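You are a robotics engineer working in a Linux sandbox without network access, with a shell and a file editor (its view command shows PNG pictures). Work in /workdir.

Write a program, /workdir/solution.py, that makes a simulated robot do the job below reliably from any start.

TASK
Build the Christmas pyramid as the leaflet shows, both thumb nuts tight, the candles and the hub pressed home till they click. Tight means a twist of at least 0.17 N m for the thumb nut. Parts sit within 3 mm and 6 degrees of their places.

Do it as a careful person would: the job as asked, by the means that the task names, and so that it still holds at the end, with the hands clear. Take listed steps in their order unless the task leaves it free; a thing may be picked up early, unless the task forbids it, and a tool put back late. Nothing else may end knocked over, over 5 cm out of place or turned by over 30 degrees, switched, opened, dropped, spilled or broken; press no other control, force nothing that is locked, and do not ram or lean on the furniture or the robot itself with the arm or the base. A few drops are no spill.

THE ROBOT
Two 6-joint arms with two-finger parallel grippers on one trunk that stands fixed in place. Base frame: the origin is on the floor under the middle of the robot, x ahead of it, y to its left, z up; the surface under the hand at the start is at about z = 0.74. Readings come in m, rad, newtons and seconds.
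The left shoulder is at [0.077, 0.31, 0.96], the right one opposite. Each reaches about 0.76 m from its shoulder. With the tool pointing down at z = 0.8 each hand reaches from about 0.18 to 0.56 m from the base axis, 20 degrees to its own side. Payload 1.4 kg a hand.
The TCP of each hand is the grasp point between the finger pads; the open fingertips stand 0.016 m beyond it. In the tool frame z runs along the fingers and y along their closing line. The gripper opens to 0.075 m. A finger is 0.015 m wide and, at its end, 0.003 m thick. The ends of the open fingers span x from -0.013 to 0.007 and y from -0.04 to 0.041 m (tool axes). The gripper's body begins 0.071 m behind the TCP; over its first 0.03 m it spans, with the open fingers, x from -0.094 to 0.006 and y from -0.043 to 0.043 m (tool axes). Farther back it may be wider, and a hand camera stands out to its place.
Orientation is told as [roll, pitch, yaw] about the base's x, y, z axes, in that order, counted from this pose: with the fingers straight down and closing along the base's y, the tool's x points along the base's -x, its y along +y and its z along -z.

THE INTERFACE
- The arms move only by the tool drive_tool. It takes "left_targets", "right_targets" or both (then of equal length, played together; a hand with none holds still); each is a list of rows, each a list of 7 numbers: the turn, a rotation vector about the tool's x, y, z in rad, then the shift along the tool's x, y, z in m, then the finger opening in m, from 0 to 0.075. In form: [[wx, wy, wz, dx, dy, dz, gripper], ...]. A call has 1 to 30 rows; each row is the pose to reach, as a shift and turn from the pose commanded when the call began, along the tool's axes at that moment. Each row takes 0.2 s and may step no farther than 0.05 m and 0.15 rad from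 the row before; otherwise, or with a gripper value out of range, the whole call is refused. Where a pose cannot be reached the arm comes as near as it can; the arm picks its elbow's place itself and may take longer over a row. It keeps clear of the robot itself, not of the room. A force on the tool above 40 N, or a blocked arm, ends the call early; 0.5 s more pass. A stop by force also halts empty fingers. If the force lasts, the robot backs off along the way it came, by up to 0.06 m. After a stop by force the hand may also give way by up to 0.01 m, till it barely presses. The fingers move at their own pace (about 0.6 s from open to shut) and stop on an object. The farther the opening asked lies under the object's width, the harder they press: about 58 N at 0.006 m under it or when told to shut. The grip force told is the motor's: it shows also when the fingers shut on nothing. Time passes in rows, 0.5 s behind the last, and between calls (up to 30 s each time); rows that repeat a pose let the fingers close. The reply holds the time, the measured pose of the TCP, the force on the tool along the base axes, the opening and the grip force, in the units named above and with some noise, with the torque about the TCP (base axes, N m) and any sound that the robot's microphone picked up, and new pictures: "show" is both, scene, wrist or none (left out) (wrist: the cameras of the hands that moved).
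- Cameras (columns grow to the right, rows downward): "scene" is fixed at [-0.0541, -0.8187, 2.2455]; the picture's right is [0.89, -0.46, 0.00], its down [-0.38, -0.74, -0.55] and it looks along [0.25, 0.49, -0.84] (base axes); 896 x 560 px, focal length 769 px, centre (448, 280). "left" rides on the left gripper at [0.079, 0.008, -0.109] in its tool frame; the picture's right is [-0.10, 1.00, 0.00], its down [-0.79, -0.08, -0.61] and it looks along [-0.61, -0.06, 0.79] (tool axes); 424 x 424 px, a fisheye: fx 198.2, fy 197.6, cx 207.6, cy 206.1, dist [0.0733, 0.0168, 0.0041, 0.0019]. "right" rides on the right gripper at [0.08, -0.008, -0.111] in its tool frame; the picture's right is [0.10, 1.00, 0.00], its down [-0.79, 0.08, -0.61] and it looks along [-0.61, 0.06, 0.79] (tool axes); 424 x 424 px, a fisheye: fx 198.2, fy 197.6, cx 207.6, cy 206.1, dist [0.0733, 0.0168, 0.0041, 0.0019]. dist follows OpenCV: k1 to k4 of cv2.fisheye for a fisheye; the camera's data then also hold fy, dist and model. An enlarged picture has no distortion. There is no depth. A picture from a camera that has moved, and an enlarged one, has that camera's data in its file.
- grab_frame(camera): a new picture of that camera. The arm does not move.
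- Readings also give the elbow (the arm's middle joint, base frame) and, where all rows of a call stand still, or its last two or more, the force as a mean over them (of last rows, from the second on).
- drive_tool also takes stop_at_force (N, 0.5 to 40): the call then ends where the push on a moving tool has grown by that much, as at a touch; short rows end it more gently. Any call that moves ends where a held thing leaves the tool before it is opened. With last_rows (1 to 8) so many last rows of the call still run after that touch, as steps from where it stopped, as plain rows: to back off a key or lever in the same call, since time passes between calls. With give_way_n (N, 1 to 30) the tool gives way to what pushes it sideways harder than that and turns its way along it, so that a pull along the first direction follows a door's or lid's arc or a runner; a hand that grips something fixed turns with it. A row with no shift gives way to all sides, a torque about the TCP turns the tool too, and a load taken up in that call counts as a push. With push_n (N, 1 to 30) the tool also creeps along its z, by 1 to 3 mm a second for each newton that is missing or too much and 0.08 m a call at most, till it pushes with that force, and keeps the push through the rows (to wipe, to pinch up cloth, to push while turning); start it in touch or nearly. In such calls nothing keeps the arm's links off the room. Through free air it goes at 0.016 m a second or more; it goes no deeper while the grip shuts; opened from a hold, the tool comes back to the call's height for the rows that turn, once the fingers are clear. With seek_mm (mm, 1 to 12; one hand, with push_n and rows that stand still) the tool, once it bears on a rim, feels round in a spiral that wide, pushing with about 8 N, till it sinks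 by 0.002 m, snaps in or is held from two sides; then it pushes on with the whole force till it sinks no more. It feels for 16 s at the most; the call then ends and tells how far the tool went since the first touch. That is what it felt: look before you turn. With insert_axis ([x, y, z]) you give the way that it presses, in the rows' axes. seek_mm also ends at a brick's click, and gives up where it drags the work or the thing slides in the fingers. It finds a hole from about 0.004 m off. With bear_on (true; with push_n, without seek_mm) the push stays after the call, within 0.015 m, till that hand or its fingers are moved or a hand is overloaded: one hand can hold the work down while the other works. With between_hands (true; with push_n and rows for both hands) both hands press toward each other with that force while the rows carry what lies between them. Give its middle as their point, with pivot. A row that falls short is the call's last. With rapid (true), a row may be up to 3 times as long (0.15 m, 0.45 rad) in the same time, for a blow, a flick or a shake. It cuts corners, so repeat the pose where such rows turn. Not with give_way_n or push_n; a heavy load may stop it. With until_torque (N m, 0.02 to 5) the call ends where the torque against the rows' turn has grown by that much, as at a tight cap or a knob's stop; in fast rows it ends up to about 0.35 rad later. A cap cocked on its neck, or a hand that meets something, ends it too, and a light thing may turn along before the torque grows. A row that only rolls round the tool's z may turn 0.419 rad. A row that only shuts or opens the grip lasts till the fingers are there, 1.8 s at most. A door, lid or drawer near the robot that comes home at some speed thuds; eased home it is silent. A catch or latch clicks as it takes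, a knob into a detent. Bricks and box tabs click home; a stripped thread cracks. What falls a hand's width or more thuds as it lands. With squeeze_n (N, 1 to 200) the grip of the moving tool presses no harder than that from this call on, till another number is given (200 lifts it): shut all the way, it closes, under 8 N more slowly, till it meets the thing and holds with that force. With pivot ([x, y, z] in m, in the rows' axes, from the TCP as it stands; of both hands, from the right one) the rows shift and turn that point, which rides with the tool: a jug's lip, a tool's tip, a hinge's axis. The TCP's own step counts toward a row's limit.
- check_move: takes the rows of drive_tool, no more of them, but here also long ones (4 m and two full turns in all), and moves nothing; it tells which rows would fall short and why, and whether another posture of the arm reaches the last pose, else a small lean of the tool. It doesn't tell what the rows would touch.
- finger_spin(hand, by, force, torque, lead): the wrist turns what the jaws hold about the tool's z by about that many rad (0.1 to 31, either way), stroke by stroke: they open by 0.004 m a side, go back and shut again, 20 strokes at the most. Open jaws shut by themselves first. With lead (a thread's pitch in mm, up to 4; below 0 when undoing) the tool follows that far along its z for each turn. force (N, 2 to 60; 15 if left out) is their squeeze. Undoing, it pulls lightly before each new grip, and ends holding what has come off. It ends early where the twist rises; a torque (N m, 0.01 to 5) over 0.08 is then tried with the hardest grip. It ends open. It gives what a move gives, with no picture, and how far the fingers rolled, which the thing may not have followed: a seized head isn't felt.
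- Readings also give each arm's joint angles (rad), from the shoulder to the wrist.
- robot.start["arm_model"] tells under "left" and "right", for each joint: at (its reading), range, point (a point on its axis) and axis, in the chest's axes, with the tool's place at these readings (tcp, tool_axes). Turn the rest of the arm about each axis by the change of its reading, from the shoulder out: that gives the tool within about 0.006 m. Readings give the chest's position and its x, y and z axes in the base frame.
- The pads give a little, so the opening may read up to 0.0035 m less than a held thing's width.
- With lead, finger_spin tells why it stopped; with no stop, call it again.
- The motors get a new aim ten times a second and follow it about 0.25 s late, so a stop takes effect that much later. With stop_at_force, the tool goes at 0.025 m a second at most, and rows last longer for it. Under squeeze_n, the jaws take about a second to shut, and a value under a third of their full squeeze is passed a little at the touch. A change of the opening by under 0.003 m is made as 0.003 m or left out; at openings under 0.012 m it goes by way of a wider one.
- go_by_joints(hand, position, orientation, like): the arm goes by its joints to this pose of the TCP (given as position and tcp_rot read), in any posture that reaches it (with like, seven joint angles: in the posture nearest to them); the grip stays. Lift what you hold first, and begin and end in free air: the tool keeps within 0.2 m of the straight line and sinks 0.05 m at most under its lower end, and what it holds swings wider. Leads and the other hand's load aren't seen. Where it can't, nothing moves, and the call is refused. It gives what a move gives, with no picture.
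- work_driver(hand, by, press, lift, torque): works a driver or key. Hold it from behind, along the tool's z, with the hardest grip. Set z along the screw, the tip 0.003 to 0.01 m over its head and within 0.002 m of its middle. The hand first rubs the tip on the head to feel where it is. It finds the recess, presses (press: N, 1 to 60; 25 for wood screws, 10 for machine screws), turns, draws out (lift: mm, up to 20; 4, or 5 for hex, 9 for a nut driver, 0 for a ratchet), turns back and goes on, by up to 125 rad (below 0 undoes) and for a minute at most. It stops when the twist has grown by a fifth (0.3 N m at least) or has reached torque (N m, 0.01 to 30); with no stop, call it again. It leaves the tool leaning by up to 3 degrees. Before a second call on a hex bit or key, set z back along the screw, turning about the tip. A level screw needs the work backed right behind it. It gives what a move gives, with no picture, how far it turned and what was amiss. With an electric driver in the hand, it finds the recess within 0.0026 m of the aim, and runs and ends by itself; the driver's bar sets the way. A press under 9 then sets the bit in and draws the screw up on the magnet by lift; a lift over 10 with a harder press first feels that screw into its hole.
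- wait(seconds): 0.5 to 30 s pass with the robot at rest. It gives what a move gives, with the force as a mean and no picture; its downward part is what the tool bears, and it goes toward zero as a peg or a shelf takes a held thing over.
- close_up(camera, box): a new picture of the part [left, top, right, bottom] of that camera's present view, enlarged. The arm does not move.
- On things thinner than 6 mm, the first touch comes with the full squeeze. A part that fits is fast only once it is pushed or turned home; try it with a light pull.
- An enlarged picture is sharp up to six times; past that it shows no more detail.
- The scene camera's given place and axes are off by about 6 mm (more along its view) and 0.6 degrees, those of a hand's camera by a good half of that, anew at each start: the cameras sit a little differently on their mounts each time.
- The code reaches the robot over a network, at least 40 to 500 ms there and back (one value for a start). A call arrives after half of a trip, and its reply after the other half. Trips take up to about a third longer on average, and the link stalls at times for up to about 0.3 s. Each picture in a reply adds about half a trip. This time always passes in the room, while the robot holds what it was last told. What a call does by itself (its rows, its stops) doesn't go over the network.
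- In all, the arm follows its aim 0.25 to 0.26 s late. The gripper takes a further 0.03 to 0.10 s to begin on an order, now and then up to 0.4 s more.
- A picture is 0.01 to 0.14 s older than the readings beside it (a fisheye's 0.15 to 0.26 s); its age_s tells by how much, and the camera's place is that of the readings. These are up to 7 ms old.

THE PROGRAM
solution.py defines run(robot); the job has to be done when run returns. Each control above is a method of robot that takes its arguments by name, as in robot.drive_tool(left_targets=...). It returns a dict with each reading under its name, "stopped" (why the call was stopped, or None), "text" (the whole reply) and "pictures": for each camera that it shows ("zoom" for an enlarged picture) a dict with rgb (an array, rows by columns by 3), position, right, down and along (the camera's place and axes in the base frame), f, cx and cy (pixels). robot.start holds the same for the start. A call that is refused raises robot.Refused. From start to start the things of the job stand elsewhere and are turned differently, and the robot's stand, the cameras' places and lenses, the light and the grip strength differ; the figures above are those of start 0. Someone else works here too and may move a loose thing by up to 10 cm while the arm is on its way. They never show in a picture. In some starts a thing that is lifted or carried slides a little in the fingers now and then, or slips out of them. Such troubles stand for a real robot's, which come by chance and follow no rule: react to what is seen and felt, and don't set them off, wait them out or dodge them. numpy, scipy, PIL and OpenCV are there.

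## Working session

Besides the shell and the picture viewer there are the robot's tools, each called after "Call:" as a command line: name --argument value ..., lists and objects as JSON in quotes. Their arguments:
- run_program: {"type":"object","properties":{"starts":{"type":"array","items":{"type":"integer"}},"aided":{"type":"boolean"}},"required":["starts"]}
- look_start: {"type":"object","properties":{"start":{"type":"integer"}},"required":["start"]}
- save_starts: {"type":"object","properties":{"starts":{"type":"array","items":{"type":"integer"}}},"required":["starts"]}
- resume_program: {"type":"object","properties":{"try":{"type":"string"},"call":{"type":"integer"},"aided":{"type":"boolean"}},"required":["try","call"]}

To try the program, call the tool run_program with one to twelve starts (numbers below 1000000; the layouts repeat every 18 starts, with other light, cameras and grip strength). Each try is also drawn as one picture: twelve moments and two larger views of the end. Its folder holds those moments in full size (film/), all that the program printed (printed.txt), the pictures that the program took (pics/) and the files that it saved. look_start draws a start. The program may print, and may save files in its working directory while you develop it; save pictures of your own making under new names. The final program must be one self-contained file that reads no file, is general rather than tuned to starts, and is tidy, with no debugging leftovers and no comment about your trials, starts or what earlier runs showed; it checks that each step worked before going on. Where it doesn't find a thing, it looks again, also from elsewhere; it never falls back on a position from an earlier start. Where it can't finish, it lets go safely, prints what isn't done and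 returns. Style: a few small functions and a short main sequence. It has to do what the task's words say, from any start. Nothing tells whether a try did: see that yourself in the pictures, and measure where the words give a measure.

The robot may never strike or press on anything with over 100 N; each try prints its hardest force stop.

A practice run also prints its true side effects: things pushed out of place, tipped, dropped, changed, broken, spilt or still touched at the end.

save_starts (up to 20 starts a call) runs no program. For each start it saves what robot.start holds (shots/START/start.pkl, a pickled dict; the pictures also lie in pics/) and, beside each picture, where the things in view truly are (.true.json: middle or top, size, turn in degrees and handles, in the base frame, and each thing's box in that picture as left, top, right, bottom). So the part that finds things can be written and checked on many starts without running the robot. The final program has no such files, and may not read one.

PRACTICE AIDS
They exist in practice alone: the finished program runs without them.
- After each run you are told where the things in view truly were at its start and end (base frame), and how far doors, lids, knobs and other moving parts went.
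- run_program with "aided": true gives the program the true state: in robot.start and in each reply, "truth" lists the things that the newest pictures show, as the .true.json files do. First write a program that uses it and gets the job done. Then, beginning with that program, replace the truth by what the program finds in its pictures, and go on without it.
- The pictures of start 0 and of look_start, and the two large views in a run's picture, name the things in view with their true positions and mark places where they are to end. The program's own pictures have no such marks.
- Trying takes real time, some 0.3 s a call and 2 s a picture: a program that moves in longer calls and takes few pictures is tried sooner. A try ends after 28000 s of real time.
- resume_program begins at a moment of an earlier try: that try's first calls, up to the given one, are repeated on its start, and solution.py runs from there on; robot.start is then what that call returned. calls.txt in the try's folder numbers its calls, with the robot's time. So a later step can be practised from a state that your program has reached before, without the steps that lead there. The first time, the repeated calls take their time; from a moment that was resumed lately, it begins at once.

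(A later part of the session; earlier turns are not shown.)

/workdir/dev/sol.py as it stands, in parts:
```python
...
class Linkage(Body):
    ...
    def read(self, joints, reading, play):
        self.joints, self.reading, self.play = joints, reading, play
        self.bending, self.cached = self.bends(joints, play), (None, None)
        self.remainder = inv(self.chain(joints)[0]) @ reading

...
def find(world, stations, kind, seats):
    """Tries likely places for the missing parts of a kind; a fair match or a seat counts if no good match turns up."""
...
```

View /tmp/a.png

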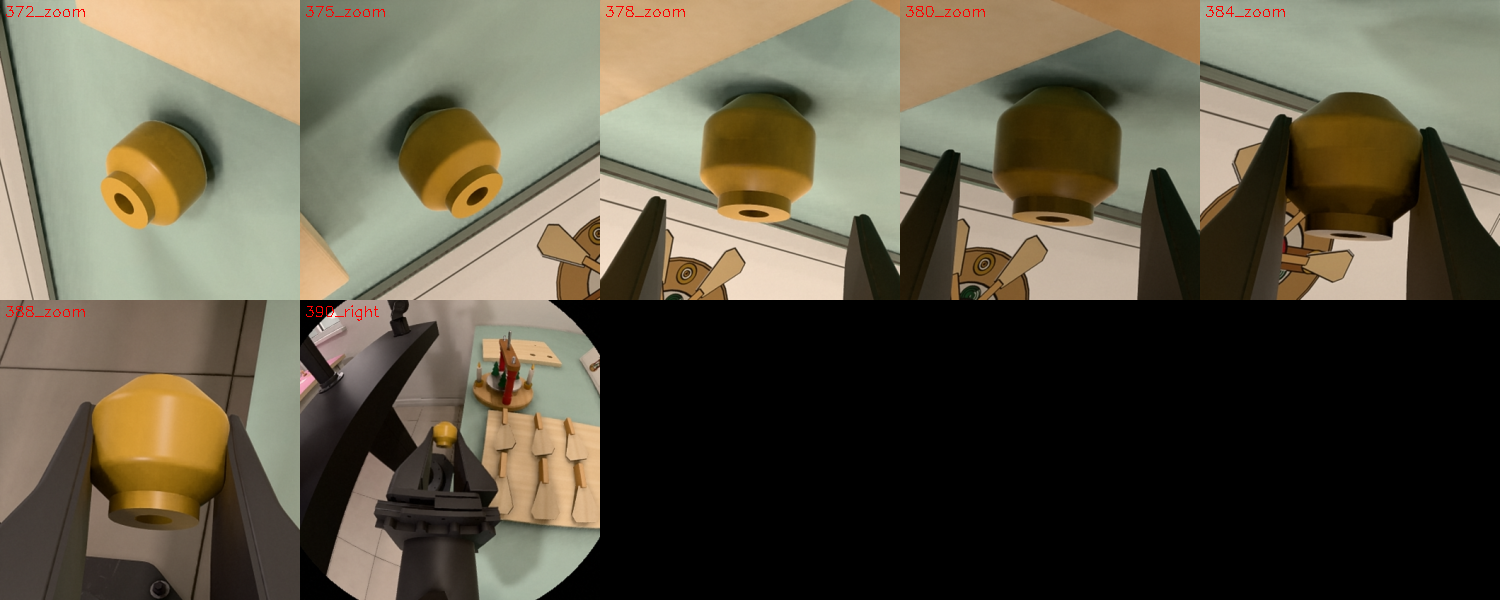

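View /tmp/b.png

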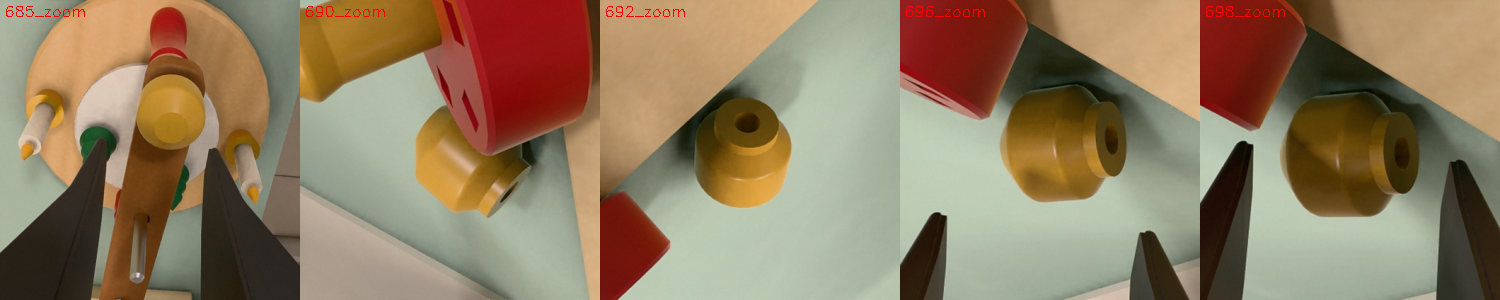

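```bash
cd /workdir; for r in runs/04[01]_start{132,150,168} runs/03[5-9]_start{6,42,78,96,114}; do [ -d $r ] && echo "== $r" && cat $r/printed.txt | cut -c1-150 | head -12; done 2>/dev/null; ls runs/041_start150 | head -60 | tr '\n' ' '; cat dev/x13.py; grep -n "nut" runs/041_start150/dev.log | cut -c1-220 | head -60
```

```text
== runs/040_start132
Setback: the nut cannot be handed over.
The pyramid is built.
== runs/041_start150
Setback: the nut is not seen where it should be.
The pyramid is built.
== runs/041_start168
Setback: the nut cannot be handed over.
The pyramid is built.
== runs/036_start78
Setback: the candle is not seen where it should be.
Setback: the nut is not seen where it should be.
Setback: the nut is not seen where it should be.
Setback: the right hand was stopped: stopped in row 5 (right hand): the held thing left the tool; the commanded pose is now the measured one.
The pyramid is built.
== runs/037_start96
137 Setback: the left hand was stopped: stopped in row 19 (left hand): the arm was blocked; the commanded pose is now the measured one.
342 Setback: no hand can take the candle where it lies.
512 Setback: no hand can take the candle where it lies.
699 Setback: no hand can take the candle where it lies.
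776 Setback: no hand can take the candle where it lies.
GIVE UP candle
1702 Setback: a nut is not found.
1848 Setback: a nut is not found.
1993 Setback: a nut is not found.
2142 Setback: a nut is not found.
GIVE UP nut
undone ['candle', 'nut', 'hub', 'vane']
calls.txt dev.log film film.png pics printed.txt solution.py v001.jpg v002.jpg v003.jpg v004.jpg v005.jpg v006.jpg v007.jpg v008.jpg v009.jpg v010.jpg v011.jpg v012.jpg v013.jpg v014.jpg v015.jpg v016.jpg v017.jpg v018.jpg v019.jpg v020.jpg v021.jpg v022.jpg v023.jpg v024.jpg v025.jpg v026.jpg v027.jpg v028.jpg v029.jpg v030.jpg v031.jpg v032.jpg v033.jpg v034.jpg v035.jpg v036.jpg v037.jpg v038.jpg v039.jpg v040.jpg v041.jpg v042.jpg v043.jpg v044.jpg v045.jpg v046.jpg v047.jpg v048.jpg v049.jpg v050.jpg v051.jpg v052.jpg v053.jpg def advance(world, step):
    slack = [part for part in step.parts if part.fitted and not part.fast and part.kind == 'nut']
    loose = sorted([part for part in step.parts if part.known and not part.fitted], key=lambda part: (
        part.kind == 'vane' and part.pose[2, 2] > 0, (-1 if part.kind == 'vane' else 1) * norm(part.middle - world.base.middle)))
    if not world.base.known or not slack + loose:
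        raise Trouble(f'a {step.kind if world.base.known else "base"} is not found')
    if step.kind == 'base':
        bring_base(world, step)
    elif slack:
        screw_on(world, slack[0])
    else:
        step.skip += 1
        add_part(world, step, loose[(step.skip - 1) % len(loose)])
        step.skip = 0
84:82 place nut [627.59  -6.01 747.79] [2.66 2.77 2.67 3.05] 0.74/156 0.64/92 0.75/139 0.65/91 0.74/1 0.73/1
85:82 ACCEPT True nut 0.76 [632.58  -2.72 752.63] [0.01 0.01 1.  ] 0.74/156 0.64/92 0.75/139 0.65/91 0.74/1 0.73/1
86:82 place nut [534.65 -58.63 758.98] [1.46 1.41 1.16 1.53] 0.46/80 0.46/145 0.45/135 0.47/85 0.38/0 0.43/0
87:82 place nut [ 662.98 -148.29  755.56] [4.07 4.08 3.76 3.89] 0.74/90 0.65/141 0.64/100 0.72/127 0.65/2 0.64/2
88:82 ACCEPT True nut 0.74 [ 671.03 -149.26  752.31] [ 0.79 -0.62  0.01] 0.74/90 0.65/141 0.64/100 0.72/127 0.65/2 0.64/2
424:349 ACCEPT True nut 0.74 [631.14  -1.93 753.41] [ 0.    0.01 -1.  ] 0.48/124 0.46/90 0.41/55 0.50/130 0.45/90 0.39/45 0.32/125 0.41/90 0.41/55 0.37/135 0.46/90 0.40/45 0.74/180 0.44/0 0.36/135 0.45/90 0.42/45 0.39/12
427:349 plan nut left 3.27 (-6.7 -3.9 5.2 mm | -58.0 -15.5 -140.0 deg) True
434:365 see v066 nut 0.72/132 s1.3 d1.4/0.4
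437:367 see v067 nut 0.70/122 s0.7 d0.4/0.4
444:372 see v068 nut 0.66/70 s1.1 d0.8/0.3
453:383 see v069 base 0.67/25 s1.2 d1.9/0.3 | nut 0.68/71 s0.6 d0.4/0.3
458:390 see v070 base 0.67/20 s2.3 d4.7/0.6 | bar 0.88/30 s5.9 d2.3/1.3 | nut 0.85/94 s2.2 d2.0/1.2
461:392 see v071 nut 0.79/90 s1.8 d1.1/0.5
469:399 see v072 nut 0.82/89 s0.7 d0.3/0.7
475:404 put nut [-0.62 -0.62 -0.49 -0.71  0.71  0.    0.35  0.35 -0.87]
479:409 see v073 base 0.89/50 s3.8 d3.5/0.7 | turn 0.83/199 s2.4 d0.7/0.2 | colu 0.87/45 s1.1 d0.1/0.6 | colu 0.85/54 s1.2 d0.4/0.3 | bar 0.78/133 s10.6 d2.2/1.0 | cand 0.85/33 s3.2 d0.5/1.0 | nut 0.87/86 s0.8 d0.4/0.1
482:411 see v074 base 0.88/68 s3.0 d1.3/0.2 | turn 0.83/206 s2.8 d0.6/0.1 | colu 0.85/49 s1.5 d0.2/0.5 | colu 0.85/62 s0.6 d0.1/0.7 | bar 0.79/107 s7.6 d1.2/0.8 | nut 0.87/94 s0.7 d0.3/0.1
486:413 PECK nut 0.0 [-1.42 -0.93 -5.47]
490:417 see v075 base 0.86/66 s2.9 d1.7/0.3 | turn 0.82/198 s3.1 d0.8/0.2 | colu 0.85/53 s1.1 d0.1/0.2 | colu 0.85/65 s1.0 d0.2/0.5 | bar 0.82/104 s5.9 d1.2/0.5 | cand 0.86/26 s2.8 d0.5/0.1 | nut 0.88/124 s0.9 d0.5/0.4
491:417 JUDGE nut (0.7 -0.9 0.7 mm | -0.1 0.2 -0.2 deg) True
492:417 LEFT nut True False
493:417 SAVED call 249 nut
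501:427 see v076 base 0.73/98 s1.4 d0.7/0.3 | turn 0.78/136 s1.4 d0.4/0.1 | colu 0.65/40 s0.8 d0.1/0.1 | nut 0.85/127 s1.0 d0.2/0.3 | cand 0.85/73 s1.0 d0.2/0.7 | cand 0.83/74 s1.2 d0.2/0.5 | bar 0.83/87 s1.5 d0.3/0.1
504:430 see v077 base 0.78/89 s1.7 d0.8/0.2 | turn 0.77/123 s1.2 d0.2/0.1 | nut 0.85/129 s1.3 d0.3/0.3 | cand 0.85/64 s0.8 d0.1/0.2 | cand 0.81/66 s1.1 d0.2/0.1 | bar 0.84/90 s1.9 d0.2/0.1
513:442 see v078 base 0.75/41 s4.3 d4.7/0.7 | turn 0.79/205 s2.9 d1.0/0.3 | colu 0.66/28 s1.5 d0.2/0.5 | colu 0.82/59 s1.2 d0.1/0.2 | bar 0.82/99 s2.9 d0.5/0.2 | nut 0.85/137 s2.9 d0.6/0.3
516:444 see v079 base 0.81/29 s0.4 d0.6/0.7 | turn 0.79/191 s2.5 d0.6/0.7 | colu 0.68/40 s1.8 d0.3/0.3 | colu 0.83/55 s1.2 d0.2/0.1 | bar 0.83/96 s3.2 d0.5/0.2 | nut 0.81/139 s2.7 d0.9/0.2
542:467 see v080 base 0.79/23 s3.3 d4.3/1.9 | turn 0.79/208 s2.4 d1.1/0.4 | colu 0.62/30 s4.4 d0.9/0.6 | colu 0.79/60 s1.7 d0.2/0.2 | bar 0.78/94 s8.6 d1.0/0.6 | nut 0.72/132 s4.5 d0.9/0.3
568:490 see v081 base 0.77/24 s2.5 d2.4/1.8 | turn 0.80/210 s2.3 d0.6/0.6 | colu 0.67/39 s3.5 d0.8/0.2 | colu 0.80/63 s1.4 d0.2/0.5 | bar 0.78/94 s7.4 d0.9/0.6 | nut 0.71/135 s4.3 d1.1/0.2
594:513 see v082 base 0.80/23 s2.4 d2.3/0.4 | turn 0.80/194 s1.8 d0.5/0.4 | colu 0.65/37 s3.5 d0.5/0.6 | colu 0.81/57 s1.0 d0.0/0.1 | bar 0.78/90 s6.7 d0.9/0.5 | nut 0.78/130 s4.1 d1.3/0.2
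620:536 see v083 base 0.81/21 s1.7 d1.7/0.4 | turn 0.80/201 s1.9 d0.6/0.5 | colu 0.62/36 s3.1 d0.5/0.5 | colu 0.82/67 s1.4 d0.2/0.3 | bar 0.79/93 s6.1 d0.7/0.5 | nut 0.77/135 s3.8 d1.1/0.2
646:560 see v084 base 0.82/22 s1.5 d1.5/0.3 | turn 0.80/193 s1.8 d0.7/0.4 | colu 0.68/38 s3.2 d0.6/0.5 | colu 0.80/63 s3.0 d0.4/0.3 | bar 0.76/94 s6.5 d0.9/0.4 | nut 0.77/131 s3.8 d1.4/0.2
672:583 see v085 base 0.76/22 s0.8 d1.3/0.3 | turn 0.79/206 s1.3 d0.3/0.4 | colu 0.64/38 s2.6 d0.4/0.3 | colu 0.80/63 s4.8 d0.7/0.6 | bar 0.79/99 s5.8 d0.7/0.4 | nut 0.74/137 s3.5 d1.0/0.2
698:606 see v086 base 0.81/23 s1.4 d1.8/0.7 | turn 0.80/203 s1.7 d0.5/0.4 | colu 0.66/36 s2.9 d0.4/0.3 | colu 0.78/64 s5.3 d0.8/0.8 | bar 0.81/95 s4.9 d0.6/0.4 | nut 0.76/124 s3.0 d1.0/0.1
724:628 see v087 base 0.80/23 s1.4 d1.2/0.2 | turn 0.78/203 s1.5 d0.3/0.4 | colu 0.67/38 s2.6 d0.5/0.3 | colu 0.78/70 s6.1 d0.9/0.6 | bar 0.81/92 s4.7 d0.5/0.3 | nut 0.77/134 s3.2 d1.0/0.1
750:650 see v088 base 0.81/22 s1.1 d0.9/0.8 | turn 0.80/203 s1.8 d0.2/0.5 | colu 0.66/42 s2.3 d0.4/0.2 | colu 0.80/67 s6.0 d0.9/0.5 | bar 0.83/94 s3.2 d0.3/0.2 | nut 0.76/130 s1.8 d0.7/0.1
851:695 see v089 base 0.80/23 s1.2 d2.6/1.5 | MOVED1 | turn 0.78/205 s0.5 d0.3/5.4 | colu 0.66/36 s1.5 d5.3/5.0 | colu 0.81/69 s4.1 d1.1/0.1 | bar 0.82/93 s4.1 d0.4/0.3 | nut 0.71/133 s1.9 d1.0/0.1
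881:714 see v090 base 0.83/47 s2.1 d2.3/2.1 | turn 0.80/201 s1.7 d0.3/0.3 | colu 0.67/30 s1.4 d0.2/0.3 | colu 0.77/61 s4.9 d0.7/0.2 | bar 0.81/107 s3.4 d0.3/0.2 | cand 0.76/30 s3.8 d0.6/0.7 | cand 0.88/30 s2.1 d0.2/1.9 |
882:714 SAVED call 421 nut
892:731 ACCEPT True nut 0.62 [ 668.6  -151.71  751.37] [-0.83  0.55  0.07] 0.37/125 0.28/90 0.54/48 0.41/135 0.49/90 0.51/45 0.45/125 0.63/86 0.45/55 0.37/135 0.45/90 0.56/69 0.43/180 0.50/0 0.50/135 0.39/90 0.47/45 0.42
895:731 plan nut right 27.09 (-10.1 -3.3 18.1 mm | 102.6 90.4 75.6 deg) True
900:740 see v093 nut 0.45/119 s4.5 d5.8/1.6
901:740 TROUBLE the nut is not seen where it should be 
979:829 recheck nut 0.80 [0.82 0.86 0.84 0.81 0.72 0.81 0.83 0.85]
980:829 ACCEPT True nut 0.66 [ 671.32 -150.81  752.7 ] [-0.02 -0.02  1.  ] 0.69/92 0.68/1
996:845 ACCEPT True nut 0.74 [ 667.47 -150.3   751.89] [ 0.8  -0.6  -0.02] 0.46/125 0.43/90 0.58/45 0.42/135 0.47/90 0.48/45 0.46/125 0.62/85 0.48/55 0.31/135 0.48/90 0.57/45 0.45/180 0.49/0 0.49/135 0.34/90 0.56/33 0.48
999:845 plan nut right 9.37 (-1.2 9.7 5.6 mm | 20.7 64.3 -118.3 deg) True
1004:853 see v104 nut 0.73/139 s4.6 d5.2/0.1
1007:855 see v105 nut 0.71/123 s2.2 d1.3/0.5
1014:861 see v106 nut 0.69/130 s1.3 d1.0/1.3
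1022:869 see v107 turn 0.84/102 s3.7 d4.8/1.9 | colu 0.81/61 s2.4 d1.6/0.8 | bar 0.77/57 s3.1 d0.8/1.8 | nut 0.71/132 s1.1 d0.8/0.2
1026:875 see v108 base 0.79/19 s3.6 d3.4/1.1 | turn 0.71/196 s3.0 d1.3/0.9 | colu 0.79/82 s2.0 d0.4/0.2 | colu 0.80/44 s2.9 d0.9/0.3 | bar 0.73/35 s3.6 d0.8/0.4 | cand 0.75/13 s2.6 d0.8/0.1 | cand 0.80/50 s1.3 d0.3/0.2 |
1029:877 see v109 base 0.76/19 s2.2 d1.6/0.3 | turn 0.74/181 s1.8 d0.3/0.1 | colu 0.79/71 s1.5 d0.4/0.1 | colu 0.78/45 s2.4 d0.4/0.4 | bar 0.70/41 s1.4 d0.2/0.1 | cand 0.88/30 s2.5 d0.3/0.3 | nut 0.69/87 s3.3 d1.2/0.4
1037:884 see v110 base 0.74/12 s1.0 d0.6/0.2 | turn 0.74/186 s1.3 d0.1/0.1 | colu 0.81/73 s0.6 d0.2/0.1 | colu 0.79/46 s0.9 d0.3/0.0 | bar 0.73/26 s0.9 d0.1/0.1 | nut 0.66/48 s2.2 d0.7/0.4 | nut 0.67/67 s1.2 d0.6/1.2
1044:892 put nut [-0.65  0.26 -0.71  0.39  0.92 -0.02  0.65 -0.29 -0.7 ]
1048:898 see v111 base 0.86/45 s2.3 d2.3/0.5 | turn 0.86/176 s2.3 d0.4/0.1 | colu 0.85/53 s0.4 d0.1/0.1 | bar 0.82/112 s4.2 d1.0/0.5 | cand 0.88/20 s0.4 d0.1/0.0 | nut 0.81/65 s6.2 d1.6/0.5
1051:900 see v112 base 0.87/41 s3.5 d1.1/0.4 | turn 0.84/199 s3.4 d0.6/0.1 | colu 0.87/62 s1.4 d0.3/0.8 | bar 0.81/109 s3.5 d0.6/0.4 | cand 0.89/26 s2.0 d0.3/0.2 | nut 0.81/68 s3.6 d1.3/0.4
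1055:903 PECK nut 0.0 [ 5.7  -2.74  0.78]
1058:905 see v113 base 0.81/47 s2.8 d1.8/0.2 | turn 0.84/210 s2.0 d0.1/0.2 | colu 0.88/64 s1.1 d0.1/0.1 | bar 0.81/112 s3.9 d0.8/0.2 | cand 0.88/26 s1.3 d0.1/0.2 | nut 0.81/65 s3.3 d1.1/0.2
1062:908 PECK nut 0.0 [ 5.08 -2.57  0.42]
1065:909 see v114 base 0.79/41 s2.7 d1.1/0.3 | turn 0.85/211 s1.1 d0.1/0.1 | colu 0.87/64 s1.3 d0.2/0.1 | bar 0.82/105 s3.2 d0.7/0.1 | cand 0.89/27 s1.8 d0.2/0.2 | nut 0.80/69 s2.3 d0.8/0.2
```

```bash
cd /workdir/dev; grep -n "#DEV" p*.py | cut -c1-210; cat build.py; ls /tmp/g | tr '\n' ' '
```

```text
p01_maths.py:14:from numpy import degrees  #DEV
p05_vision.py:189:        self.surprise = np.sqrt(max(gain @ cov @ gain, 0))  #DEV
p06_arm.py:200:            dev_call(self, poses, options, reply)  #DEV
p06_arm.py:222:            dev_call(self, [self.aim], dict(pin=1), reply)  #DEV
p06_arm.py:239:        dev_log('     miss', (miss * 1000).round(0), sides[-1].round(1), (self.pose - self.pose_at(path[-1]))[:3, 3] * 1000)  #DEV
p07_world.py:65:                    DEV['fits'].append(f'MOVED{scale}')  #DEV
p07_world.py:68:        dev_fit(self, fit)  #DEV
p07_world.py:76:        dev_views(self, view, parts, found)  #DEV
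p07_world.py:126:        dev_log('GET CLEAR', arm.name, room.gap(arm.pose, arm.width, True))  #DEV
p07_world.py:153:    attempt = -1  #DEV
p07_world.py:155:        attempt += 1  #DEV
p07_world.py:158:            dev_log('travel', arm.name, attempt, np.array(end_gaps) * 1000)  #DEV
p08_finder.py:176:        DEV['scores'] = self.scores(best, clues, 400)  #DEV
p08_finder.py:194:    DEV['shares'] = np.array(shares[1:])  #DEV
p08_finder.py:222:        DEV['tried'].append('%.2f/%.0f' % (match, degrees(np.arccos(pose[2, 2].clip(-1, 1)))))  #DEV
p08_finder.py:225:    DEV['tried'] = []  #DEV
p08_finder.py:237:    dev_log('ACCEPT', part.known, part.kind, '%.2f' % match, part.middle * 1000, part.pose[:3, 2], *DEV['tried'])  #DEV
p08_finder.py:252:        dev_log('place', kind, place * 1000, DEV['scores'], *DEV['tried'])  #DEV
p08_finder.py:259:        dev_log('seat', kind, *DEV['tried'])  #DEV
p08_finder.py:270:            value = confirm(world, views, turntable)  #DEV
p08_finder.py:271:            dev_log('spin', degrees(rotvec(spin)[2]), '%.2f' % value)  #DEV
p08_finder.py:272:            return value + 0.05 * (spin is SPINS[0])  #DEV
p08_finder.py:285:        dev_log('recheck', part.kind, '%.2f' % match, DEV['shares'])  #DEV
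p09_plan.py:135:        DEV['relay'] = True  #DEV
p09_plan.py:138:    dev_log('plan', part.kind, best[1].name, '%.2f' % best[0], dev_fmt(best[2].pose), DEV.pop('relay', ''))  #DEV
p09_plan.py:154:                dev_log('meeting', '%.2f' % costs[k], places[k], giver.solve(gives[k]), giver.twin.solve(takes[k]))  #DEV
p10_work.py:35:        if np.hypot(x, y) < 30: dev_log('JUDGE', part.kind, dev_fmt(inv(goal) @ local), part.fitted)  #DEV
p10_work.py:74:    for view in views: dev_views(world, view, [part], [part])  #DEV
p10_work.py:101:    dev_log('grasp error', dev_fmt(inv(part.pose @ grasp.pose) @ arm.pose))  #DEV
p10_work.py:135:    dev_log('in hand', dev_fmt(part.local @ grasp.pose))  #DEV
p10_work.py:165:        dev_log('hover', (part.pose[:3, 3] - apply(body.pose, point)) * 1000)  #DEV
p10_work.py:167:        dev_log('PECK', part.kind, '%.1f' % (norm(stray) * 1000), (part.pose[:3, 3] - apply(body.pose, point)) * 1000)  #DEV
p10_work.py:171:            dev_log('  nudged', (part.pose[:3, 3] - apply(body.pose, point)) * 1000)  #DEV
p10_work.py:187:            dev_log('lowered', dev_fmt(inv(step.host.pose @ goal) @ part.pose))  #DEV
p10_work.py:189:                dev_log('STUCK')  #DEV
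p10_work.py:201:            dev_log('pressed', force, part.fast)  #DEV
p10_work.py:214:    dev_log('LEFT', part.kind, seen, part.fast)  #DEV
p10_work.py:221:    dev_log('put', part.kind, (step.host.pose @ goal @ inv(part.local))[:3, :3].T.ravel())  #DEV
p10_work.py:263:            dev_log('BASE', dev_fmt(inv(spot) @ base.pose), base.pose[:3, 3] * 1000)  #DEV
p11_regrasp.py:14:    dev_log('HAND OVER', dev_fmt(grasp.pose))  #DEV
p11_regrasp.py:22:    dev_log('in hand', dev_fmt(part.local @ grasp.pose))  #DEV
p11_regrasp.py:35:    dev_log('SWING', degrees(angle), cost)  #DEV
p11_regrasp.py:54:        dev_log('rotor', degrees(angle))  #DEV
p11_regrasp.py:69:    dev_log('UNCOVER')  #DEV
p12_nuts.py:34:    dev_log('hold', depth, (bar.pose @ forks[k])[:3, :3].T.ravel())  #DEV
p12_nuts.py:67:            dev_log('TW', len(steps), '%.2f %.2f %.2f' % (nut.turned, arm.torque, twist), arm.lead * 1000)  #DEV
p12_nuts.py:69:                dev_log('TIGHT', arm.torque, friction, nut.turned)  #DEV
p13_main.py:28:        dev_log('put cost', cost)  #DEV
p13_main.py:75:            dev_log('SET DOWN', part.kind, limit, (poses[k] @ part.local)[:3].T.ravel())  #DEV
p13_main.py:94:    dev_log('IN HAND', np.array([match(drop) for drop in np.arange(0, 0.07, 0.005)]))  #DEV
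p13_main.py:120:    if DEV.pop('skip', 0): return False  #DEV
p13_main.py:127:    dev_save(world, 'stock')  #DEV
p13_main.py:132:    robot = Counter(robot)  #DEV
p13_main.py:134:    if 'RESUME' in globals(): world = dev_load(RESUME, robot)  #DEV
p13_main.py:138:        if step.tries > 4: break  #DEV
p13_main.py:145:                    dev_save(world, step.kind)  #DEV
p13_main.py:148:            dev_log('TROUBLE', trouble, '' if isinstance(trouble, (Trouble, robot.Refused)) else __import__('traceback').format_exc())  #DEV
import glob,sys,re
src=''.join(open(f).read() for f in sorted(glob.glob('/workdir/dev/p[0-9][0-9]_*.py')))
if 'final' in sys.argv:
    src=''.join(l for l in src.splitlines(True) if not l.rstrip().endswith('#DEV'))
else:
    src+=open('/workdir/dev/devtools.py').read()
    for a in sys.argv[1:]: src+='\n'+open(f'/workdir/dev/{a}').read()
open('/workdir/dev/sol.py','w').write(src)
a.py chain.py e5.py e6.py e7.py e8.py l8.py n1.txt n2.txt new.py o1.txt o2.txt old.py r1.txt r2.txt real.py rotor.py s1.txt s2.txt share.py top.py 
```

```bash
cd /workdir; cat > /tmp/pk.py <<'E'
import glob,re,sys
for f in sorted(glob.glob('runs/0[34]*/dev.log')):
    if int(f[5:8])<34: continue
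    L=open(f).read().splitlines(); cur=None
    for l in L:
        w=l.split()
        if len(w)<3: continue
        v=lambda: [float(x) for x in re.findall(r'-?\d+\.\d*',l[l.find('['):])]
        if w[1]=='put' and w[2]=='nut': cur=[f[5:-8],'tz%.2f'%v()[8]]
        elif cur:
            if w[1]=='hover': cur.append('h%.1f'%v()[2])
            elif w[1]=='PECK': cur.append('P%.1f'%v()[2])
            elif w[1]=='nudged': cur.append('n%.1f'%v()[2])
            elif w[1]=='lowered': cur.append('L'+l.split('(')[1].split()[2])
            elif w[1]=='JUDGE': cur.append('J'+l.split('(')[1].split()[2])
            elif w[1] in('LEFT','TROUBLE'): cur.append(' '.join(w[1:])[:40]); print(*cur); cur=None
E
python3 /tmp/pk.py | cut -c1-220 | awk '{n=gsub(/ P/," P"); print n, $0}' | sort -k1,1nr -k3,3 | head -60; python3 /tmp/pk.py | wc -l; python3 /tmp/pk.py | awk '{t=substr($2,3)+0; if (t>-0.45) print}' | cut -c1-200
```

```text
4 041_start150 tz-0.70 h5.1 P0.8 h3.4 P0.4 h2.6 P0.1 h4.6 P-4.7 n-5.1 L1.1 J1.2 LEFT nut True False
4 036_start83 tz-0.87 h3.3 P-0.8 h3.3 P-0.3 h4.1 P-0.9 h4.9 P-5.9 J-0.1 LEFT nut True False
4 041_start158 tz-0.97 h6.2 P-0.4 h2.9 P-0.4 h6.0 P-0.5 h3.1 P-5.9 J0.5 LEFT nut True False
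2 036_start78 tz-0.87 h3.4 P-0.2 h0.6 P-6.6 J0.1 LEFT nut True False
2 037_start94 tz-0.87 h3.6 P-0.6 h3.2 P-4.3 n-6.1 J0.5 LEFT nut True False
2 035_start62 tz-0.97 h4.2 P-1.4 n-0.3 h2.5 P-7.0 J0.4 LEFT nut True False
2 037_start90 tz-0.97 h4.8 P-0.8 h2.3 P-5.7 J0.0 LEFT nut True False
1 037_start90 tz-0.25 h2.2 P-2.4 n-7.3 J-0.5 LEFT nut True False
1 036_start87 tz-0.26 h4.1 P-6.3 J0.2 LEFT nut True False
1 036_start85 tz-0.49 h4.3 P-5.0 L1.2 J1.1 LEFT nut True False
1 035_start67 tz-0.50 h4.2 P-5.8 J0.7 LEFT nut True False
1 037_start92 tz-0.50 h3.8 P-5.7 J0.7 LEFT nut True False
1 041_start141 tz-0.50 h3.6 P-6.2 J0.2 LEFT nut True False
1 041_start168 tz-0.50 h2.6 P-1.3 n-5.1 L1.2 J1.4 LEFT nut True False
1 036_start82 tz-0.70 h3.1 P-5.8 J0.3 LEFT nut True False
1 037_start98 tz-0.70 h5.0 P-5.8 J1.0 LEFT nut True False
1 036_start78 tz-0.71 h2.6 P-3.3 n-6.0 J0.5 LEFT nut True False
1 036_start84 tz-0.71 h4.5 P-6.2 J0.4 LEFT nut True False
1 036_start88 tz-0.71 h2.6 P-2.2 n-6.1 J0.5 LEFT nut True False
1 037_start92 tz-0.71 h3.4 P-6.0 J0.4 LEFT nut True False
1 041_start142 tz-0.71 h2.1 P-6.7 J0.1 LEFT nut True False
1 041_start142 tz-0.71 h5.5 P-5.7 J1.0 LEFT nut True False
1 041_start160 tz-0.71 h7.0 P-7.3 J-0.1 LEFT nut True False
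1 036_start84 tz-0.72 h1.8 P-6.8 J-0.3 LEFT nut True False
1 036_start88 tz-0.72 h3.8 P-6.5 J0.3 LEFT nut True False
1 041_start160 tz-0.72 h4.5 P-6.3 J0.1 LEFT nut True False
1 036_start81 tz-0.86 h4.1 P-5.9 J0.2 LEFT nut True False
1 041_start147 tz-0.86 h5.4 P-5.7 J0.5 LEFT nut True False
1 035_start62 tz-0.87 h7.1 P-6.1 J0.3 LEFT nut True False
1 036_start76 tz-0.87 h3.4 P-6.1 J0.7 LEFT nut True False
1 036_start77 tz-0.87 h4.1 P-5.5 J0.2 LEFT nut True False
1 036_start81 tz-0.87 h8.9 P-4.9 n-5.7 J0.6 LEFT nut True False
1 036_start82 tz-0.87 h4.5 P-6.3 J0.3 LEFT nut True False
1 036_start86 tz-0.87 h4.1 P-6.0 J0.2 LEFT nut True False
1 036_start87 tz-0.87 h6.7 P-6.2 J0.1 LEFT nut True False
1 037_start100 tz-0.87 h3.6 P-6.4 J-0.2 LEFT nut True False
1 037_start96 tz-0.87 h4.6 P-5.3 L1.2 J1.2 LEFT nut True False
1 041_start135 tz-0.87 h5.2 P-5.4 J0.2 LEFT nut True False
1 041_start135 tz-0.87 h7.2 P-6.1 J0.6 LEFT nut True False
1 041_start145 tz-0.87 h3.6 P-6.1 J-0.1 LEFT nut True False
1 041_start145 tz-0.87 h6.3 P-6.2 J0.9 LEFT nut True False
1 041_start147 tz-0.87 h2.9 P-5.5 J0.1 LEFT nut True False
1 041_start150 tz-0.87 h4.8 P-5.5 J0.7 LEFT nut True False
1 041_start153 tz-0.87 h3.6 P-5.7 J-0.0 LEFT nut True False
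1 041_start153 tz-0.87 h4.8 P-5.7 J0.6 LEFT nut True False
1 041_start158 tz-0.87 h4.8 P-6.3 J0.1 LEFT nut True False
1 041_start168 tz-0.87 h5.6 P-6.8 J-0.1 LEFT nut True False
1 041_start176 tz-0.87 h4.2 P-6.7 J0.0 LEFT nut True False
1 035_start67 tz-0.97 h5.1 P-5.2 L1.4 J1.6 LEFT nut True False
1 036_start76 tz-0.97 h4.2 P-5.5 J0.9 LEFT nut True False
1 036_start77 tz-0.97 h5.5 P-3.5 n-6.2 J0.2 LEFT nut True False
1 036_start85 tz-0.97 h6.9 P-4.8 n-6.0 J0.4 LEFT nut True False
1 036_start89 tz-0.97 h5.8 P-5.1 L0.2 J0.1 LEFT nut True False
1 037_start94 tz-0.97 h3.4 P-6.1 J-0.1 LEFT nut True False
1 037_start98 tz-0.97 h5.7 P-6.9 J-0.4 LEFT nut True False
1 041_start141 tz-0.97 h4.7 P-6.7 J-0.1 LEFT nut True False
1 036_start86 tz-1.00 h4.7 P-6.3 J0.7 LEFT nut True False
1 036_start89 tz-1.00 h7.1 P-6.7 J0.4 LEFT nut True False
1 041_start143 tz-1.00 h2.1 P-6.0 J0.4 LEFT nut True False
1 041_start143 tz-1.00 h7.2 P-6.8 J0.3 LEFT nut True False
61
036_start87 tz-0.26 h4.1 P-6.3 J0.2 LEFT nut True False
037_start90 tz-0.25 h2.2 P-2.4 n-7.3 J-0.5 LEFT nut True False
```

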